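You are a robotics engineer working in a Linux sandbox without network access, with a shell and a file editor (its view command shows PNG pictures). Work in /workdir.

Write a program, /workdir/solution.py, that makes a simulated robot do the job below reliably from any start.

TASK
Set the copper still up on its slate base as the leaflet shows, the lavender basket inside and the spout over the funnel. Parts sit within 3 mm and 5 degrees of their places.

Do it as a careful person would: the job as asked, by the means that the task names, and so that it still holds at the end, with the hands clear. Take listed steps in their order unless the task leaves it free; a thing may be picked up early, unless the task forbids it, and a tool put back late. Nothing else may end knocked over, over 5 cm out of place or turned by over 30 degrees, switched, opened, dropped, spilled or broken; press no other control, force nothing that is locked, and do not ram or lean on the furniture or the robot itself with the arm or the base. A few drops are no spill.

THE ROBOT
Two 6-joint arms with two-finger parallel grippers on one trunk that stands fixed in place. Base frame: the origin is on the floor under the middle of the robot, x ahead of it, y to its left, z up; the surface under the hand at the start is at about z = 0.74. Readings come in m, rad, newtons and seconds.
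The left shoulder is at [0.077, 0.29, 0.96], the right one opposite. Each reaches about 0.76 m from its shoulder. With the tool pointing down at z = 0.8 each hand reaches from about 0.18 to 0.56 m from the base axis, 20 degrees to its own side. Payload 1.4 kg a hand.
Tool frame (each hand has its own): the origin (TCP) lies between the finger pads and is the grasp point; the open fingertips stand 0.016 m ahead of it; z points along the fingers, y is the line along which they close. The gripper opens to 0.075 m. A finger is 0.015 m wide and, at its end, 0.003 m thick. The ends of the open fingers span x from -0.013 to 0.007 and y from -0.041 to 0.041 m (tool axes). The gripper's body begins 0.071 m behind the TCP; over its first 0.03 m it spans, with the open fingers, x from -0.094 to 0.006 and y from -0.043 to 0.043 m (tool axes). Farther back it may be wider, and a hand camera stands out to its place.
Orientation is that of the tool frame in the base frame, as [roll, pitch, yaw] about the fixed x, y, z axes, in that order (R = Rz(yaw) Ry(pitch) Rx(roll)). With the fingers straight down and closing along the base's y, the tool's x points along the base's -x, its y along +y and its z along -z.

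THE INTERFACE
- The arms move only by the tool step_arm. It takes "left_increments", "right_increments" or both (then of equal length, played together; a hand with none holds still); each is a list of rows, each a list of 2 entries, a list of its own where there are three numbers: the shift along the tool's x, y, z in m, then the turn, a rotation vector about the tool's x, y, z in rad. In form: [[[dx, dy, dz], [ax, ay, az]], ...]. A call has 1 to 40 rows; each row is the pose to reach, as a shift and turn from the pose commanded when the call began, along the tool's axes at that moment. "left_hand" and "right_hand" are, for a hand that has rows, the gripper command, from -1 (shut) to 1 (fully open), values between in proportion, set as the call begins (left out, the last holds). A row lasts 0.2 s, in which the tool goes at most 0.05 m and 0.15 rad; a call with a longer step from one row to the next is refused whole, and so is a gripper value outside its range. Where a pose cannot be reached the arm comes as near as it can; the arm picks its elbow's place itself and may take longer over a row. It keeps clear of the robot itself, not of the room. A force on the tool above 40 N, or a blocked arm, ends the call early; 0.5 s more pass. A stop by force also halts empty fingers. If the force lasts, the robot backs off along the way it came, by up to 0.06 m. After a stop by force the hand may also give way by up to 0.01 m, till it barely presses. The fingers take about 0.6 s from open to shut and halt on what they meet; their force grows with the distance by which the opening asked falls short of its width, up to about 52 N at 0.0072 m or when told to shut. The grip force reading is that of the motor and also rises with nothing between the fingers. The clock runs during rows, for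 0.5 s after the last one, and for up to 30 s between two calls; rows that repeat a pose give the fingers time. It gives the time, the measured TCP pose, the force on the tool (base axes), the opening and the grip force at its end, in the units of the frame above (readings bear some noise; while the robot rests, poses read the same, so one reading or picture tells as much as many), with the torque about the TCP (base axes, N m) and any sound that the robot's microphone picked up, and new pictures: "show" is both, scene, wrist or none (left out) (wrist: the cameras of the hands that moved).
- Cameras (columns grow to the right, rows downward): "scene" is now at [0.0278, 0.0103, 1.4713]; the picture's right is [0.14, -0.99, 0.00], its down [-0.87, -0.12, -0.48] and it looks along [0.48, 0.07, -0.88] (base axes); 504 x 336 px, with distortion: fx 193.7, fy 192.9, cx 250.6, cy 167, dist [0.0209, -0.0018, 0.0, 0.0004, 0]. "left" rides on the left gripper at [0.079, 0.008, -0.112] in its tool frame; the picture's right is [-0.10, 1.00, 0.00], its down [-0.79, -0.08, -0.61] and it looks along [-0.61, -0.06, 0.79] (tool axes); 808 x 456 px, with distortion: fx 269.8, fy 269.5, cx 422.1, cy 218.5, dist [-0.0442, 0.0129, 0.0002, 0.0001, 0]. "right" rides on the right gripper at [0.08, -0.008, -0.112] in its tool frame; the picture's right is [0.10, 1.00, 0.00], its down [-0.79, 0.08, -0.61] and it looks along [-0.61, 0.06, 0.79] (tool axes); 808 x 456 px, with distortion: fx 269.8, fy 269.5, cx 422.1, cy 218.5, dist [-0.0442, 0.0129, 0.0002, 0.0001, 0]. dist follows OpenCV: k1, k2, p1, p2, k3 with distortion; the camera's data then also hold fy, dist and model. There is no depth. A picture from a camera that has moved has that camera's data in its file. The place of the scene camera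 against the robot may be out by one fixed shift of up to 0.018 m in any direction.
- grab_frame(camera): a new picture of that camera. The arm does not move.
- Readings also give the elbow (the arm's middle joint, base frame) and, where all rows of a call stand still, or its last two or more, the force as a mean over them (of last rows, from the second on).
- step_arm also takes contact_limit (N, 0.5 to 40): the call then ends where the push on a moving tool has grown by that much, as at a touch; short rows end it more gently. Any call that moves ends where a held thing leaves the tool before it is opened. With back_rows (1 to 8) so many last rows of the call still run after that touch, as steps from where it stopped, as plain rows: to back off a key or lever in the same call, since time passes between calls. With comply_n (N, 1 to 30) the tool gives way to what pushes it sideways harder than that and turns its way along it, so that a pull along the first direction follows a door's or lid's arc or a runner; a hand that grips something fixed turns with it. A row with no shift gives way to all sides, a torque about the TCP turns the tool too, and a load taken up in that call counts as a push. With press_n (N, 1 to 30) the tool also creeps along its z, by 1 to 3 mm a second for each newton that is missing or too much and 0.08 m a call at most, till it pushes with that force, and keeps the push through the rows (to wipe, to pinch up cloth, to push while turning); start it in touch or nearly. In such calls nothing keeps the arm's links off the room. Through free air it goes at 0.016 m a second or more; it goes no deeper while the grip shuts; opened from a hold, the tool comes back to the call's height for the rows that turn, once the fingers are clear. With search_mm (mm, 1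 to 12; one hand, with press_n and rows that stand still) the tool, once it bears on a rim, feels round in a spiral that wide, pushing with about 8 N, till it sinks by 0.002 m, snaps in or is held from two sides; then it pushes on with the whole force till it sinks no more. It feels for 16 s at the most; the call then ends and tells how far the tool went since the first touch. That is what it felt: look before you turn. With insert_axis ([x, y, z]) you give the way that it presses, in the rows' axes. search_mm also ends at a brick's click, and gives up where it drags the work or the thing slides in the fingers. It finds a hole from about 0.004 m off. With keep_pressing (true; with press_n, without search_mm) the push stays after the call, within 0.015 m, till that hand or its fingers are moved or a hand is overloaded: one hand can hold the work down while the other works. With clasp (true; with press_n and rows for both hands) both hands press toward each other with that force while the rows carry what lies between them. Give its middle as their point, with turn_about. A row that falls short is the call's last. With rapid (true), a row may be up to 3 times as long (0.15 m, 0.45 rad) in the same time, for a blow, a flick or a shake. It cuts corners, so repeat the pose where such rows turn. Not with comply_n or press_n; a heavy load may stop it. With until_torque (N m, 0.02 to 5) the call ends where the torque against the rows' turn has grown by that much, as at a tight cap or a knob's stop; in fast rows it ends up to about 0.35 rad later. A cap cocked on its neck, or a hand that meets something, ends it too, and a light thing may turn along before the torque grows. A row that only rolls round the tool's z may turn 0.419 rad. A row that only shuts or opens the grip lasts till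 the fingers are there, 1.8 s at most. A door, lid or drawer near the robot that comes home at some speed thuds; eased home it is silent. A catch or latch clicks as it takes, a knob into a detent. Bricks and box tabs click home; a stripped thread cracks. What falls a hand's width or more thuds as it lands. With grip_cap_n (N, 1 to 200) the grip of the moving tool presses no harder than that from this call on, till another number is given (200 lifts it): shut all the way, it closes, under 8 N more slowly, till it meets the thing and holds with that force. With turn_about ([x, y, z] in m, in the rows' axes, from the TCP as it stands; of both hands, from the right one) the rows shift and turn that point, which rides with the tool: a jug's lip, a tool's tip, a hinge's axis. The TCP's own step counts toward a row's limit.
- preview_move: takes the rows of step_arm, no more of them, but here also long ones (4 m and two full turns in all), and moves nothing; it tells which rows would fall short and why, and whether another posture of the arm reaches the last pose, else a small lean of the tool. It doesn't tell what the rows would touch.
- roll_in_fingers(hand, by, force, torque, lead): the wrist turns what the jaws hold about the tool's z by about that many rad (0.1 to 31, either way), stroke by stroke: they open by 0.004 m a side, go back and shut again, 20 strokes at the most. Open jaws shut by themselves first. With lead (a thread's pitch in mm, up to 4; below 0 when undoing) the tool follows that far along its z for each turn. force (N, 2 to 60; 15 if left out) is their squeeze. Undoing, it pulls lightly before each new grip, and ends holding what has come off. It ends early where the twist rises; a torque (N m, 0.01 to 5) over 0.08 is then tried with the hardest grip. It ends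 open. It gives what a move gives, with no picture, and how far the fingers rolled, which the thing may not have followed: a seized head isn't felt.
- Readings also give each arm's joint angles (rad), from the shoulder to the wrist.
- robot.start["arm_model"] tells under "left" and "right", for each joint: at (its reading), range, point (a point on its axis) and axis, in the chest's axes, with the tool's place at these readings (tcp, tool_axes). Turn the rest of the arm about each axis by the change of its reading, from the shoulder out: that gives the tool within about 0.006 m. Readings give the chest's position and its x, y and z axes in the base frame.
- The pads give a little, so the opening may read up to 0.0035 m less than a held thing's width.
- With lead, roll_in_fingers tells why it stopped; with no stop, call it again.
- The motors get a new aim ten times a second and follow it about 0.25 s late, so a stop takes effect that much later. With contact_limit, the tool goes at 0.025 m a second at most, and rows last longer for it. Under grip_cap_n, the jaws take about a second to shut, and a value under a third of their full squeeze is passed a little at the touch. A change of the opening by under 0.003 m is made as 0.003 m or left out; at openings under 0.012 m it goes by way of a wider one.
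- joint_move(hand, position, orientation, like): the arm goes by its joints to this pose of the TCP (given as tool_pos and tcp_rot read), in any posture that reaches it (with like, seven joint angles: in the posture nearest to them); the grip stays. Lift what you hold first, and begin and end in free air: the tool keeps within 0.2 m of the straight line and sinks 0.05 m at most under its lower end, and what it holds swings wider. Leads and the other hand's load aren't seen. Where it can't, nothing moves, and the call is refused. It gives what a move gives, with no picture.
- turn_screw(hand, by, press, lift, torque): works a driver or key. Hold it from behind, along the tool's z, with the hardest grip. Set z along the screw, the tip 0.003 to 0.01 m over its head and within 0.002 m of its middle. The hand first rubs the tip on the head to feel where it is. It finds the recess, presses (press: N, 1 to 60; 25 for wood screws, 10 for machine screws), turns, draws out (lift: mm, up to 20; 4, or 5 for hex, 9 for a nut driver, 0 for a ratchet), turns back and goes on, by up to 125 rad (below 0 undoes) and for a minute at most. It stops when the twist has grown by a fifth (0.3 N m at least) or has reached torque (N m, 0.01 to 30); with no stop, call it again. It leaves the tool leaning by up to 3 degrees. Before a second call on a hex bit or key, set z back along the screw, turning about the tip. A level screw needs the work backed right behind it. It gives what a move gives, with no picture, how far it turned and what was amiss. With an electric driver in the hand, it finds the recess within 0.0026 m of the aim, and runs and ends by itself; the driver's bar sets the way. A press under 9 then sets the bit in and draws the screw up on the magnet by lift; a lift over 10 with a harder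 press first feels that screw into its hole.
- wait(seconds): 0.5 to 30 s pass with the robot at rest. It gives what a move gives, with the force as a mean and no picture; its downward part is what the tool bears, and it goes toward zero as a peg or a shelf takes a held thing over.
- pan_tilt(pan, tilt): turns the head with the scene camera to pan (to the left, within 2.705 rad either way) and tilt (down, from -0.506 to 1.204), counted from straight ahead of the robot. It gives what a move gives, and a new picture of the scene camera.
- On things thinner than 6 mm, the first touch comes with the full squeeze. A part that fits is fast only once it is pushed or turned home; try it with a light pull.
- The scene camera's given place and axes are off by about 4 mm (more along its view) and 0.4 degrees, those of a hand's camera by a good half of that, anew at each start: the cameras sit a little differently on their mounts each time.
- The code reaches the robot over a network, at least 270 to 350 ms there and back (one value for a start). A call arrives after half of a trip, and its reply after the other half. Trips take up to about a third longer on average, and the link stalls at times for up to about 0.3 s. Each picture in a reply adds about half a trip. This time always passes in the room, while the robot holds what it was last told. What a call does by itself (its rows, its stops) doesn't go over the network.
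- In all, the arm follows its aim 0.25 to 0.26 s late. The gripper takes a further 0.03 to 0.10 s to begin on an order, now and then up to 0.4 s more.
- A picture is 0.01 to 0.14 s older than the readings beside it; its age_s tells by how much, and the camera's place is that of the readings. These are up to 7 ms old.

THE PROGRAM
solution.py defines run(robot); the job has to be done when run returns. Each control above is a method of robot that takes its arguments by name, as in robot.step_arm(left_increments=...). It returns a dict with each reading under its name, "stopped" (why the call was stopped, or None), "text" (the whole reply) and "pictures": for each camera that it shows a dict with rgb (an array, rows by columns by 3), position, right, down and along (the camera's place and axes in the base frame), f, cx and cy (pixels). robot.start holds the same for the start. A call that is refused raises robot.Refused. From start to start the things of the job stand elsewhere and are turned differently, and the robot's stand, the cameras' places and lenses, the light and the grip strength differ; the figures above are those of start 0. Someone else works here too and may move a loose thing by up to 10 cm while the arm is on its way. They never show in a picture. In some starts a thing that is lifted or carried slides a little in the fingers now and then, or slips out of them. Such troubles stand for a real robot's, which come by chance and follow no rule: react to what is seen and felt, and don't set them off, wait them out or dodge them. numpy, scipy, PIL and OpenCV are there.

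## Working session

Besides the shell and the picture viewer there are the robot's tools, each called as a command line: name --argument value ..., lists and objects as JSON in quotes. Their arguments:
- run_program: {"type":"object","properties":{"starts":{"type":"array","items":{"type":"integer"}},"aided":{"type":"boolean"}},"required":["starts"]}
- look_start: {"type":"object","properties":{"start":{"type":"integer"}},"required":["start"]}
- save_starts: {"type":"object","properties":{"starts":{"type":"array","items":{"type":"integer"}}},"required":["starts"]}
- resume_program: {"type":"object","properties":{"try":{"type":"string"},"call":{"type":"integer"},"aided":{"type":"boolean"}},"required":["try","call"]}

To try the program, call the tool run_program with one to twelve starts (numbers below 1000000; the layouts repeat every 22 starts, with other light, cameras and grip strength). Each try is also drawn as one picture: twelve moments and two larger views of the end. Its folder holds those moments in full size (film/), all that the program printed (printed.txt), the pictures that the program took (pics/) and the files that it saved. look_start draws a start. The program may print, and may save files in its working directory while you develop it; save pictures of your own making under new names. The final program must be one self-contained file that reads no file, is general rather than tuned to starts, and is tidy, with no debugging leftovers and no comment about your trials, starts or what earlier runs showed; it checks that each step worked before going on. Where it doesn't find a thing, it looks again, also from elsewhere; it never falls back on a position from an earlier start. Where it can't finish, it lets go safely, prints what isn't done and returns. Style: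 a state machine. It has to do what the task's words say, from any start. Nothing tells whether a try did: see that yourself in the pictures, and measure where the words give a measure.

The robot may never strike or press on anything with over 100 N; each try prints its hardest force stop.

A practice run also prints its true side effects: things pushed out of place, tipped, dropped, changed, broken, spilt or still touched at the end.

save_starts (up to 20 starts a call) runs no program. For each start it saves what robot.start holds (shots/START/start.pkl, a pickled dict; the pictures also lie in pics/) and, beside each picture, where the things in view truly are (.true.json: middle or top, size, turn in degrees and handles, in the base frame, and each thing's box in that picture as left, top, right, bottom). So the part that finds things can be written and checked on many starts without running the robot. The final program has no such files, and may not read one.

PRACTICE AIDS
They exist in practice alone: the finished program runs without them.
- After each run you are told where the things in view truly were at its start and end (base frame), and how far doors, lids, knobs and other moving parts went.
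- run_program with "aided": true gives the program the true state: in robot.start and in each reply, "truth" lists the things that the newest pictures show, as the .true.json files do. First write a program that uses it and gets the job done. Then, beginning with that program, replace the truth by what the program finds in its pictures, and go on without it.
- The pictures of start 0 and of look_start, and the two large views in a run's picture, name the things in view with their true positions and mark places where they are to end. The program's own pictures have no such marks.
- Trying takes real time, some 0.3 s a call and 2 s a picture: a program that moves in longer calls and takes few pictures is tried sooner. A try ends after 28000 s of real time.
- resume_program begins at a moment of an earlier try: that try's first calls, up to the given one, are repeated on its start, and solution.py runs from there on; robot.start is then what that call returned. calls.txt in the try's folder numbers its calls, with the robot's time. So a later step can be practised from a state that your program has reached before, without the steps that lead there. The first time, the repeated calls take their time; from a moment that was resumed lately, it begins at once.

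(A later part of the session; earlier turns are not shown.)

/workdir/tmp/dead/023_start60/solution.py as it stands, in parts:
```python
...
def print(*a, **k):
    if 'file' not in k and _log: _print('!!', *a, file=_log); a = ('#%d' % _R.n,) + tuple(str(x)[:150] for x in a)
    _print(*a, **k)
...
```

run_program --starts '[1008,1009,1010,1011,1012,1013,1014,1015,1016]'

```text
start 1008: the program ran to its end; ended at 786 s after 286 calls; force stops 0; side effects: none; picture: runs/034_start1008/film.png
truly, at the start (base frame, m): slate still base middle [0.386, -0.025, 0.753], turned 38.0 degrees; spirit burner middle [0.234, 0.218, 0.762], turned -96.0 degrees; wide iron stand middle [0.351, 0.318, 0.77], turned 13.0 degrees; copper boiler middle [0.565, 0.36, 0.778], turned -147.0 degrees; lavender basket middle [0.345, 0.188, 0.769], turned -137.0 degrees; onion dome middle [0.506, 0.197, 0.781], turned -73.0 degrees; small glass flask middle [0.37, -0.314, 0.768], turned 171.0 degrees; enamel funnel middle [0.178, -0.155, 0.757], turned 91.0 degrees; tall iron stand middle [0.238, -0.325, 0.785], turned -13.0 degrees; cooling pot middle [0.522, -0.32, 0.785], turned -5.0 degrees; swan neck pipe middle [0.435, -0.222, 0.786], turned 180.0 degrees; thermometer middle [0.189, -0.231, 0.749], turned 1.0 degrees; drilled oak block middle [0.368, -0.222, 0.762], turned -180.0 degrees; leaflet middle [0.678, 0.038, 0.873], turned -89.0 degrees
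truly, at the end (base frame, m): slate still base middle [0.386, -0.025, 0.753], turned 38.0 degrees; spirit burner middle [0.314, -0.083, 0.78], turned -133.0 degrees; wide iron stand middle [0.312, -0.082, 0.788], turned -52.0 degrees; copper boiler middle [0.313, -0.083, 0.848], turned 146.0 degrees; onion dome middle [0.312, -0.082, 0.913], turned -118.0 degrees; small glass flask middle [0.479, 0.049, 0.786], turned 179.0 degrees; enamel funnel middle [0.48, 0.049, 0.817], turned 85.0 degrees; tall iron stand middle [0.423, 0.002, 0.803], turned 38.0 degrees; cooling pot middle [0.437, 0.014, 0.885], turned 38.0 degrees; swan neck pipe middle [0.368, -0.039, 0.956], turned 38.0 degrees; thermometer middle [0.313, -0.082, 1.012], turned 137.0 degrees; address label middle [0.26, 0.51, 0.815], turned -90.0 degrees; label feeder middle [0.286, 0.51, 0.777], turned -90.0 degrees; drilled oak block middle [0.367, -0.222, 0.762], turned 180.0 degrees; brown carton right bottom flap middle [0.238, 0.7, 0.744], turned to -0.0 degrees (shut 90.0, open 0.0); brown carton back bottom flap middle [0.234, 0.735, 0.751], turned to 0.0 degrees (shut 90.0, open 0.0)
truly, parts that move: brown carton back bottom flap turns from 90 (shut) to 0 (open) degrees: 0 at the start, 0 to 0 on the way, 0 at the end; brown carton right bottom flap turns from 90 (shut) to 0 (open) degrees: -0 at the start, -0 to -0 on the way, -0 at the end; brown carton right top flap turns from 90 (shut) to 0 (open) degrees: -0 at the start, -0 to -0 on the way, -0 at the end; brown carton right wall turns from 90 (shut) to 0 (open) degrees: 2 at the start, 2 to 2 on the way, 2 at the end
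thermometer: the fingers met something
thermometer: the fingers met something
The still is set up.

start 1009: the program ran to its end; ended at 732 s after 300 calls; force stops 0; side effects: none; picture: runs/034_start1009/film.png
truly, at the start (base frame, m): slate still base middle [0.45, -0.007, 0.753], turned -89.0 degrees; spirit burner middle [0.338, 0.205, 0.762], turned -36.0 degrees; wide iron stand middle [0.384, 0.343, 0.77], turned -91.0 degrees; copper boiler middle [0.545, 0.288, 0.778], turned 101.0 degrees; lavender basket middle [0.609, 0.168, 0.769], turned 129.0 degrees; onion dome middle [0.585, 0.058, 0.781], turned 1.0 degrees; small glass flask middle [0.325, -0.161, 0.768], turned -42.0 degrees; enamel funnel middle [0.323, -0.238, 0.763], turned -89.0 degrees; tall iron stand middle [0.388, -0.334, 0.785], turned 95.0 degrees; cooling pot middle [0.702, -0.25, 0.785], turned 0.0 degrees; swan neck pipe middle [0.616, -0.092, 0.75], turned 105.0 degrees; thermometer middle [0.319, -0.067, 0.749], turned -135.0 degrees; drilled oak block middle [0.455, -0.237, 0.762], turned -179.0 degrees; address label middle [0.36, 0.51, 0.815], turned -90.0 degrees; label feeder middle [0.386, 0.51, 0.777], turned -90.0 degrees
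truly, at the end (base frame, m): slate still base middle [0.45, -0.007, 0.753], turned -89.0 degrees; spirit burner middle [0.448, 0.085, 0.78], turned -50.0 degrees; wide iron stand middle [0.447, 0.085, 0.788], turned -89.0 degrees; copper boiler middle [0.448, 0.084, 0.848], turned 72.0 degrees; onion dome middle [0.447, 0.085, 0.913], turned 6.0 degrees; small glass flask middle [0.453, -0.127, 0.786], turned -41.0 degrees; enamel funnel middle [0.453, -0.127, 0.817], turned -88.0 degrees; tall iron stand middle [0.451, -0.056, 0.803], turned 91.0 degrees; cooling pot middle [0.451, -0.072, 0.885], turned -89.0 degrees; swan neck pipe middle [0.449, 0.015, 0.956], turned -89.0 degrees; thermometer middle [0.448, 0.086, 1.012], turned 109.0 degrees; address label middle [0.36, 0.51, 0.815], turned -90.0 degrees; label feeder middle [0.386, 0.51, 0.777], turned -90.0 degrees; drilled oak block middle [0.455, -0.237, 0.762], turned -179.0 degrees; brown carton right bottom flap middle [0.338, 0.7, 0.744], turned to -0.0 degrees (shut 90.0, open 0.0); brown carton back bottom flap middle [0.334, 0.735, 0.751], turned to 0.0 degrees (shut 90.0, open 0.0)
truly, parts that move: brown carton back wall turns from 90 (shut) to 0 (open) degrees: 178 at the start, 178 to 178 on the way, 178 at the end; brown carton right bottom flap turns from 90 (shut) to 0 (open) degrees: -0 at the start, -0 to -0 on the way, -0 at the end; brown carton right top flap turns from 90 (shut) to 0 (open) degrees: -0 at the start, -0 to -0 on the way, -0 at the end; brown carton right wall turns from 90 (shut) to 0 (open) degrees: 2 at the start, 2 to 2 on the way, 2 at the end; brown carton back bottom flap turns from 90 (shut) to 0 (open) degrees: 0 at the start, 0 to 0 on the way, 0 at the end
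pot: it does not sit in its place
The still is set up.

start 1010: the program ran to its end; ended at 705 s after 271 calls; force stops 0; side effects: none; picture: runs/034_start1010/film.png
truly, at the start (base frame, m): slate still base middle [0.34, 0.04, 0.753], turned -92.0 degrees; spirit burner middle [0.37, 0.252, 0.762], turned 62.0 degrees; wide iron stand middle [0.275, 0.391, 0.77], turned 25.0 degrees; copper boiler middle [0.562, 0.419, 0.778], turned 14.0 degrees; lavender basket middle [0.404, 0.374, 0.769], turned -125.0 degrees; onion dome middle [0.494, 0.172, 0.781], turned -78.0 degrees; small glass flask middle [0.342, -0.296, 0.768], turned -3.0 degrees; enamel funnel middle [0.209, 0.079, 0.757], turned -12.0 degrees; tall iron stand middle [0.241, -0.278, 0.785], turned -90.0 degrees; cooling pot middle [0.529, -0.275, 0.785], turned 13.0 degrees; swan neck pipe middle [0.492, -0.013, 0.75], turned -76.0 degrees; thermometer middle [0.208, 0.004, 0.749], turned -168.0 degrees; drilled oak block middle [0.368, -0.172, 0.762], turned -180.0 degrees; leaflet middle [0.675, 0.05, 0.873], turned -89.0 degrees
truly, at the end (base frame, m): slate still base middle [0.34, 0.04, 0.753], turned -92.0 degrees; spirit burner middle [0.342, 0.132, 0.78], turned 45.0 degrees; wide iron stand middle [0.343, 0.131, 0.788], turned -2.0 degrees; copper boiler middle [0.342, 0.131, 0.848], turned -34.0 degrees; onion dome middle [0.343, 0.131, 0.913], turned -94.0 degrees; small glass flask middle [0.335, -0.08, 0.786], turned 40.0 degrees; enamel funnel middle [0.336, -0.08, 0.817], turned 76.0 degrees; tall iron stand middle [0.338, -0.009, 0.803], turned -92.0 degrees; cooling pot middle [0.338, -0.025, 0.885], turned -92.0 degrees; swan neck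 pipe middle [0.341, 0.062, 0.956], turned -92.0 degrees; thermometer middle [0.344, 0.132, 1.012], turned 62.0 degrees; address label middle [0.26, 0.56, 0.815], turned -90.0 degrees; label feeder middle [0.286, 0.56, 0.777], turned -90.0 degrees; drilled oak block middle [0.368, -0.172, 0.762], turned -180.0 degrees; brown carton back bottom flap middle [0.234, 0.785, 0.751], turned to 0.0 degrees (shut 90.0, open 0.0); brown carton back wall middle [0.323, 0.785, 0.751], turned to 178.0 degrees (shut 90.0, open 0.0)
truly, parts that move: brown carton back bottom flap turns from 90 (shut) to 0 (open) degrees: 0 at the start, 0 to 0 on the way, 0 at the end; brown carton right bottom flap turns from 90 (shut) to 0 (open) degrees: -0 at the start, -0 to -0 on the way, -0 at the end; brown carton right top flap turns from 90 (shut) to 0 (open) degrees: -0 at the start, -0 to -0 on the way, -0 at the end; brown carton right wall turns from 90 (shut) to 0 (open) degrees: 2 at the start, 2 to 2 on the way, 2 at the end; brown carton back wall turns from 90 (shut) to 0 (open) degrees: 178 at the start, 178 to 178 on the way, 178 at the end; brown carton back top flap turns from 90 (shut) to 0 (open) degrees: 0 at the start, 0 to 0 on the way, 0 at the end
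flask: not where it was: flask
The still is set up.

start 1011: the program ran to its end; ended at 850 s after 295 calls; force stops 0; side effects: none; picture: runs/034_start1011/film.png
truly, at the start (base frame, m): slate still base middle [0.512, 0.06, 0.753], turned -91.0 degrees; spirit burner middle [0.431, 0.279, 0.762], turned 22.0 degrees; wide iron stand middle [0.454, 0.409, 0.77], turned 9.0 degrees; copper boiler middle [0.637, 0.411, 0.778], turned -16.0 degrees; lavender basket middle [0.365, 0.192, 0.769], turned 42.0 degrees; onion dome middle [0.648, 0.277, 0.781], turned 86.0 degrees; small glass flask middle [0.551, -0.293, 0.768], turned 37.0 degrees; enamel funnel middle [0.401, 0.005, 0.757], turned 94.0 degrees; tall iron stand middle [0.396, -0.278, 0.785], turned -94.0 degrees; cooling pot middle [0.751, -0.257, 0.785], turned -86.0 degrees; swan neck pipe middle [0.655, 0.051, 0.75], turned 92.0 degrees; thermometer middle [0.364, -0.099, 0.749], turned -96.0 degrees; drilled oak block middle [0.518, -0.172, 0.762], turned -180.0 degrees
truly, at the end (base frame, m): slate still base middle [0.512, 0.06, 0.753], turned -91.0 degrees; spirit burner middle [0.512, 0.152, 0.78], turned 6.0 degrees; wide iron stand middle [0.512, 0.153, 0.788], turned 2.0 degrees; copper boiler middle [0.513, 0.152, 0.848], turned -48.0 degrees; onion dome middle [0.513, 0.152, 0.913], turned 68.0 degrees; small glass flask middle [0.51, -0.06, 0.786], turned 67.0 degrees; enamel funnel middle [0.51, -0.059, 0.817], turned 78.0 degrees; tall iron stand middle [0.511, 0.012, 0.803], turned -91.0 degrees; cooling pot middle [0.512, -0.004, 0.885], turned -90.0 degrees; swan neck pipe middle [0.513, 0.082, 0.956], turned -91.0 degrees; thermometer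 middle [0.513, 0.153, 1.012], turned 123.0 degrees; address label middle [0.41, 0.56, 0.815], turned -90.0 degrees; label feeder middle [0.436, 0.56, 0.777], turned -90.0 degrees; drilled oak block middle [0.518, -0.172, 0.762], turned -180.0 degrees
truly, parts that move: brown carton right bottom flap turns from 90 (shut) to 0 (open) degrees: -0 at the start, -0 to -0 on the way, -0 at the end; brown carton right wall turns from 90 (shut) to 0 (open) degrees: 2 at the start, 2 to 2 on the way, 2 at the end; brown carton back bottom flap turns from 90 (shut) to 0 (open) degrees: 0 at the start, 0 to 0 on the way, 0 at the end; brown carton right top flap turns from 90 (shut) to 0 (open) degrees: -0 at the start, -0 to -0 on the way, -0 at the end
wide stand: not where it was: wide stand
pipe: it has been moved
pipe: not where it was: pipe
The still is set up.

start 1012: the program ran to its end; ended at 648 s after 276 calls; force stops 0; side effects: none; picture: runs/034_start1012/film.png
truly, at the start (base frame, m): slate still base middle [0.45, 0.047, 0.753], turned 171.0 degrees; spirit burner middle [0.36, 0.202, 0.762], turned 77.0 degrees; wide iron stand middle [0.415, 0.466, 0.77], turned 68.0 degrees; copper boiler middle [0.576, 0.381, 0.778], turned -153.0 degrees; lavender basket middle [0.36, 0.326, 0.769], turned -141.0 degrees; onion dome middle [0.488, 0.221, 0.781], turned -79.0 degrees; small glass flask middle [0.4, -0.231, 0.768], turned 108.0 degrees; enamel funnel middle [0.31, -0.106, 0.763], turned -88.0 degrees; tall iron stand middle [0.315, -0.215, 0.785], turned -92.0 degrees; cooling pot middle [0.626, -0.247, 0.785], turned 143.0 degrees; swan neck pipe middle [0.51, -0.101, 0.786], turned -178.0 degrees; thermometer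 middle [0.463, -0.171, 0.749], turned -91.0 degrees; address label middle [0.36, 0.61, 0.815], turned -90.0 degrees; label feeder middle [0.386, 0.61, 0.777], turned -90.0 degrees; brown carton right bottom flap middle [0.338, 0.8, 0.744], turned to -0.0 degrees (shut 90.0, open 0.0); brown carton right wall middle [0.423, 0.8, 0.744], turned to 2.0 degrees (shut 90.0, open 0.0)
truly, at the end (base frame, m): slate still base middle [0.45, 0.047, 0.753], turned 171.0 degrees; spirit burner middle [0.541, 0.031, 0.78], turned 52.0 degrees; wide iron stand middle [0.54, 0.032, 0.788], turned -9.0 degrees; copper boiler middle [0.541, 0.032, 0.848], turned 167.0 degrees; onion dome middle [0.542, 0.031, 0.913], turned -104.0 degrees; small glass flask middle [0.332, 0.066, 0.786], turned 143.0 degrees; enamel funnel middle [0.333, 0.066, 0.817], turned -69.0 degrees; tall iron stand middle [0.404, 0.056, 0.803], turned -99.0 degrees; cooling pot middle [0.386, 0.059, 0.885], turned 171.0 degrees; swan neck pipe middle [0.472, 0.044, 0.956], turned 170.0 degrees; thermometer middle [0.541, 0.032, 1.012], turned 128.0 degrees; address label middle [0.36, 0.61, 0.815], turned -90.0 degrees; label feeder middle [0.386, 0.61, 0.777], turned -90.0 degrees; drilled oak block middle [0.443, -0.103, 0.762], turned -178.0 degrees
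truly, parts that move: brown carton right bottom flap turns from 90 (shut) to 0 (open) degrees: -0 at the start, -0 to -0 on the way, -0 at the end; brown carton right wall turns from 90 (shut) to 0 (open) degrees: 2 at the start, 2 to 2 on the way, 2 at the end; brown carton right top flap turns from 90 (shut) to 0 (open) degrees: -0 at the start, -0 to -0 on the way, -0 at the end; brown carton back bottom flap turns from 90 (shut) to 0 (open) degrees: 0 at the start, 0 to 0 on the way, 0 at the end
The still is set up.

start 1013: the program ran to its end; ended at 610 s after 244 calls; force stops 0; side effects: none; picture: runs/034_start1013/film.png
truly, at the start (base frame, m): slate still base middle [0.349, -0.001, 0.753], turned 117.0 degrees; spirit burner middle [0.304, 0.238, 0.762], turned -112.0 degrees; wide iron stand middle [0.367, 0.354, 0.77], turned 86.0 degrees; copper boiler middle [0.585, 0.331, 0.778], turned 120.0 degrees; lavender basket middle [0.444, 0.218, 0.769], turned -2.0 degrees; onion dome middle [0.542, 0.178, 0.781], turned -86.0 degrees; small glass flask middle [0.362, -0.314, 0.768], turned 178.0 degrees; enamel funnel middle [0.238, -0.253, 0.757], turned 169.0 degrees; tall iron stand middle [0.266, -0.352, 0.785], turned -89.0 degrees; cooling pot middle [0.486, -0.338, 0.785], turned 3.0 degrees; swan neck pipe middle [0.485, -0.222, 0.786], turned 180.0 degrees; thermometer middle [0.458, -0.261, 0.749], turned 79.0 degrees; address label middle [0.31, 0.51, 0.815], turned -90.0 degrees; label feeder middle [0.336, 0.51, 0.777], turned -90.0 degrees; drilled oak block middle [0.418, -0.222, 0.762], turned -180.0 degrees; brown carton right bottom flap middle [0.288, 0.7, 0.744], turned to -0.0 degrees (shut 90.0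, open 0.0)
truly, at the end (base frame, m): slate still base middle [0.349, -0.001, 0.753], turned 117.0 degrees; spirit burner middle [0.391, -0.084, 0.78], turned -143.0 degrees; wide iron stand middle [0.39, -0.082, 0.788], turned 27.0 degrees; copper boiler middle [0.39, -0.083, 0.848], turned 74.0 degrees; onion dome middle [0.391, -0.083, 0.913], turned -119.0 degrees; small glass flask middle [0.294, 0.105, 0.786], turned -140.0 degrees; enamel funnel middle [0.294, 0.106, 0.817], turned -88.0 degrees; tall iron stand middle [0.327, 0.041, 0.803], turned -63.0 degrees; cooling pot middle [0.32, 0.056, 0.885], turned 117.0 degrees; swan neck pipe middle [0.359, -0.021, 0.956], turned 117.0 degrees; thermometer middle [0.391, -0.083, 1.012], turned 159.0 degrees; address label middle [0.31, 0.51, 0.815], turned -90.0 degrees; label feeder middle [0.336, 0.51, 0.777], turned -90.0 degrees; drilled oak block middle [0.417, -0.222, 0.762], turned -180.0 degrees; brown carton right bottom flap middle [0.288, 0.7, 0.744], turned to -0.0 degrees (shut 90.0, open 0.0); brown carton back bottom flap middle [0.284, 0.735, 0.751], turned to 0.0 degrees (shut 90.0, open 0.0)
truly, parts that move: brown carton right bottom flap turns from 90 (shut) to 0 (open) degrees: -0 at the start, -0 to -0 on the way, -0 at the end; brown carton right top flap turns from 90 (shut) to 0 (open) degrees: -0 at the start, -0 to -0 on the way, -0 at the end; brown carton back bottom flap turns from 90 (shut) to 0 (open) degrees: 0 at the start, 0 to 0 on the way, 0 at the end
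The still is set up.

start 1014: the program ran to its end; ended at 760 s after 326 calls; force stops 0; side effects: none; picture: runs/034_start1014/film.png
truly, at the start (base frame, m): slate still base middle [0.461, 0.097, 0.753], turned 176.0 degrees; spirit burner middle [0.431, 0.246, 0.762], turned 106.0 degrees; wide iron stand middle [0.344, 0.465, 0.77], turned 113.0 degrees; copper boiler middle [0.569, 0.44, 0.778], turned 174.0 degrees; lavender basket middle [0.406, 0.339, 0.769], turned -51.0 degrees; onion dome middle [0.555, 0.286, 0.781], turned -48.0 degrees; small glass flask middle [0.489, -0.21, 0.768], turned -86.0 degrees; enamel funnel middle [0.293, -0.068, 0.757], turned -118.0 degrees; tall iron stand middle [0.364, -0.168, 0.785], turned -91.0 degrees; cooling pot middle [0.601, -0.166, 0.785], turned -15.0 degrees; swan neck pipe middle [0.538, -0.053, 0.786], turned -177.0 degrees; thermometer middle [0.277, -0.217, 0.749], turned 17.0 degrees; address label middle [0.36, 0.66, 0.815], turned -90.0 degrees; drilled oak block middle [0.471, -0.057, 0.762], turned -177.0 degrees; label feeder middle [0.386, 0.66, 0.777], turned -90.0 degrees
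truly, at the end (base frame, m): slate still base middle [0.461, 0.097, 0.753], turned 176.0 degrees; spirit burner middle [0.554, 0.09, 0.78], turned 87.0 degrees; wide iron stand middle [0.552, 0.09, 0.788], turned 86.0 degrees; copper boiler middle [0.552, 0.089, 0.848], turned 141.0 degrees; onion dome middle [0.553, 0.091, 0.913], turned -69.0 degrees; small glass flask middle [0.341, 0.104, 0.786], turned -45.0 degrees; enamel funnel middle [0.341, 0.104, 0.817], turned -93.0 degrees; tall iron stand middle [0.412, 0.099, 0.803], turned -93.0 degrees; cooling pot middle [0.397, 0.101, 0.885], turned 176.0 degrees; swan neck pipe middle [0.483, 0.096, 0.956], turned 177.0 degrees; thermometer middle [0.553, 0.092, 1.012], turned 158.0 degrees; address label middle [0.36, 0.66, 0.815], turned -90.0 degrees; label feeder middle [0.386, 0.66, 0.777], turned -90.0 degrees; drilled oak block middle [0.471, -0.057, 0.762], turned -177.0 degrees
truly, parts that move: brown carton back bottom flap turns from 90 (shut) to 0 (open) degrees: 0 at the start, 0 to 0 on the way, 0 at the end
basket: it does not sit in its place
dome: it does not sit in its place
The still is set up.

start 1015: the program ran to its end; ended at 625 s after 250 calls; force stops 0; side effects: none; picture: runs/034_start1015/film.png
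truly, at the start (base frame, m): slate still base middle [0.369, 0.082, 0.753], turned -90.0 degrees; spirit burner middle [0.226, 0.191, 0.762], turned -162.0 degrees; wide iron stand middle [0.323, 0.45, 0.77], turned 80.0 degrees; copper boiler middle [0.485, 0.519, 0.778], turned 14.0 degrees; lavender basket middle [0.46, 0.325, 0.769], turned 145.0 degrees; onion dome middle [0.339, 0.32, 0.781], turned 103.0 degrees; small glass flask middle [0.374, -0.258, 0.768], turned -1.0 degrees; enamel funnel middle [0.235, 0.109, 0.757], turned 126.0 degrees; tall iron stand middle [0.211, -0.245, 0.785], turned -75.0 degrees; cooling pot middle [0.486, -0.233, 0.785], turned -148.0 degrees; swan neck pipe middle [0.435, -0.122, 0.786], turned 180.0 degrees; thermometer middle [0.307, -0.191, 0.749], turned -81.0 degrees; drilled oak block middle [0.368, -0.122, 0.762], turned -180.0 degrees; leaflet middle [0.673, 0.108, 0.873], turned -89.0 degrees
truly, at the end (base frame, m): slate still base middle [0.369, 0.082, 0.753], turned -90.0 degrees; spirit burner middle [0.369, 0.174, 0.78], turned -163.0 degrees; wide iron stand middle [0.369, 0.174, 0.788], turned 0.0 degrees; copper boiler middle [0.37, 0.174, 0.848], turned -38.0 degrees; onion dome middle [0.37, 0.174, 0.913], turned 73.0 degrees; small glass flask middle [0.368, -0.039, 0.786], turned 29.0 degrees; enamel funnel middle [0.368, -0.04, 0.817], turned 95.0 degrees; tall iron stand middle [0.368, 0.033, 0.803], turned -90.0 degrees; cooling pot middle [0.369, 0.017, 0.885], turned -91.0 degrees; swan neck pipe middle [0.37, 0.104, 0.956], turned -91.0 degrees; thermometer middle [0.371, 0.175, 1.012], turned 130.0 degrees; address label middle [0.26, 0.61, 0.815], turned -90.0 degrees; label feeder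 middle [0.286, 0.61, 0.777], turned -90.0 degrees; drilled oak block middle [0.368, -0.122, 0.762], turned -180.0 degrees
truly, parts that move: brown carton right bottom flap turns from 90 (shut) to 0 (open) degrees: -0 at the start, -0 to -0 on the way, -0 at the end; brown carton back wall turns from 90 (shut) to 0 (open) degrees: 178 at the start, 178 to 178 on the way, 178 at the end; brown carton back top flap turns from 90 (shut) to 0 (open) degrees: 0 at the start, 0 to 0 on the way, 0 at the end; brown carton right top flap turns from 90 (shut) to 0 (open) degrees: -0 at the start, -0 to -0 on the way, -0 at the end
The still is set up.

start 1016: the program ran to its end; ended at 624 s after 259 calls; force stops 0; side effects: none; picture: runs/034_start1016/film.png
truly, at the start (base frame, m): slate still base middle [0.473, 0.057, 0.753], turned -9.0 degrees; spirit burner middle [0.484, 0.262, 0.762], turned -45.0 degrees; wide iron stand middle [0.415, 0.452, 0.77], turned 165.0 degrees; copper boiler middle [0.58, 0.428, 0.778], turned -156.0 degrees; lavender basket middle [0.334, 0.223, 0.769], turned 168.0 degrees; onion dome middle [0.309, 0.324, 0.781], turned -97.0 degrees; small glass flask middle [0.517, -0.259, 0.768], turned -114.0 degrees; enamel funnel middle [0.337, -0.065, 0.753], turned -175.0 degrees; tall iron stand middle [0.322, -0.216, 0.785], turned 163.0 degrees; cooling pot middle [0.639, -0.227, 0.785], turned -46.0 degrees; swan neck pipe middle [0.471, -0.188, 0.75], turned -169.0 degrees; thermometer middle [0.36, -0.301, 0.749], turned 14.0 degrees; drilled oak block middle [0.466, -0.107, 0.762], turned -178.0 degrees
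truly, at the end (base frame, m): slate still base middle [0.473, 0.057, 0.753], turned -9.0 degrees; spirit burner middle [0.382, 0.069, 0.78], turned -67.0 degrees; wide iron stand middle [0.382, 0.07, 0.788], turned 82.0 degrees; copper boiler middle [0.382, 0.069, 0.848], turned 150.0 degrees; lavender basket middle [0.382, 0.07, 0.882], turned 145.0 degrees; onion dome middle [0.382, 0.07, 0.913], turned -136.0 degrees; small glass flask middle [0.591, 0.039, 0.786], turned -108.0 degrees; enamel funnel middle [0.59, 0.039, 0.817], turned 180.0 degrees; tall iron stand middle [0.52, 0.05, 0.803], turned 172.0 degrees; cooling pot middle [0.538, 0.047, 0.885], turned -8.0 degrees; swan neck pipe middle [0.451, 0.06, 0.956], turned -8.0 degrees; thermometer middle [0.382, 0.071, 1.012], turned -57.0 degrees; address label middle [0.36, 0.61, 0.815], turned -90.0 degrees; label feeder middle [0.386, 0.61, 0.777], turned -90.0 degrees; drilled oak block middle [0.466, -0.107, 0.762], turned -178.0 degrees
truly, parts that move: brown carton right bottom flap turns from 90 (shut) to 0 (open) degrees: -0 at the start, -0 to -0 on the way, -0 at the end; brown carton right top flap turns from 90 (shut) to 0 (open) degrees: -0 at the start, -0 to -0 on the way, -0 at the end; brown carton back wall turns from 90 (shut) to 0 (open) degrees: 178 at the start, 178 to 178 on the way, 178 at the end; brown carton back top flap turns from 90 (shut) to 0 (open) degrees: 0 at the start, 0 to 0 on the way, 0 at the end
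burner: not where it was: burner
The still is set up.
```

```bash
cd /workdir && ls runs/034_start1014 | head; cat > tmp/chk.py <<'E'
# rows: start base(x y yaw) burner wide(x y yaw) boiler dome flask funnel tall(x y yaw) pot(x y yaw) pipe(x y yaw) thermo ; mm, degrees
import sys,numpy as np
N=[('burner',-92.5,0),('wide',-92.5,90),('boiler',-92.5,0),('dome',-92.5,0),('flask',119.6,0),('funnel',119.6,0),('tall',47.5,90),('pot',64.5,360),('pipe',-22.5,360),('thermo',-92.5,0)]
for line in sys.stdin:
    v=[float(a) for a in line.split()]
    if not v: continue
    s,bx,by,yaw,*v=v; d=np.array([np.cos(np.radians(yaw)),np.sin(np.radians(yaw))]); out=[]
    for n,o,per in N:
        p=np.array(v[:2]); a=0 if not per else (v[2]-yaw+per/2)%per-per/2; v=v[2+bool(per):]
        out.append((np.linalg.norm(p-(bx,by)-o*d),abs(a),n))
    w=max(out); t=max(out,key=lambda e:e[1]); print(int(s),'worst %.1f mm (%s), %.0f deg (%s)'%(w[0],w[2],t[1],t[2]))
E
python tmp/chk.py <<'E'
1008 386 -25 38 314 -83 312 -82 -52 313 -83 312 -82 479 49 480 49 423 2 38 437 14 38 368 -39 38 313 -82
1009 450 -7 -89 448 85 447 85 -89 448 84 447 85 453 -127 453 -127 451 -56 91 451 -72 -89 449 15 -89 448 86
1010 340 40 -92 342 132 343 131 -2 342 131 343 131 335 -80 336 -80 338 -9 -92 338 -25 -92 341 62 -92 344 132
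1011 512 60 -91 512 152 512 153 2 513 152 513 152 510 -60 510 -59 511 12 -91 512 -4 -90 513 82 -91 513 153
1012 450 47 171 541 31 540 32 -9 541 32 542 31 332 66 333 66 404 56 -99 386 59 171 472 44 170 541 32
1013 349 -1 117 391 -84 390 -82 27 390 -83 391 -83 294 105 294 106 327 41 -63 320 56 117 359 -21 117 391 -83
1014 461 97 176 554 90 552 90 86 552 89 553 91 341 104 341 104 412 99 -93 397 101 176 483 96 177 553 92
1015 369 82 -90 369 174 369 174 0 370 174 370 174 368 -39 368 -40 368 33 -90 369 17 -91 370 104 -91 371 175
1016 473 57 -9 382 69 382 70 82 382 69 382 70 591 39 590 39 520 50 172 538 47 -8 451 60 -8 382 71
E
```

```text
calls.txt
film
film.png
pics
printed.txt
solution.py
1008 worst 2.3 mm (tall), 0 deg (burner)
1009 worst 1.5 mm (boiler), 0 deg (burner)
1010 worst 1.9 mm (boiler), 0 deg (burner)
1011 worst 1.7 mm (wide), 3 deg (wide)
1012 worst 1.9 mm (pot), 1 deg (pipe)
1013 worst 1.7 mm (wide), 0 deg (burner)
1014 worst 2.1 mm (tall), 1 deg (tall)
1015 worst 2.6 mm (funnel), 1 deg (pot)
1016 worst 2.5 mm (burner), 1 deg (wide)
```

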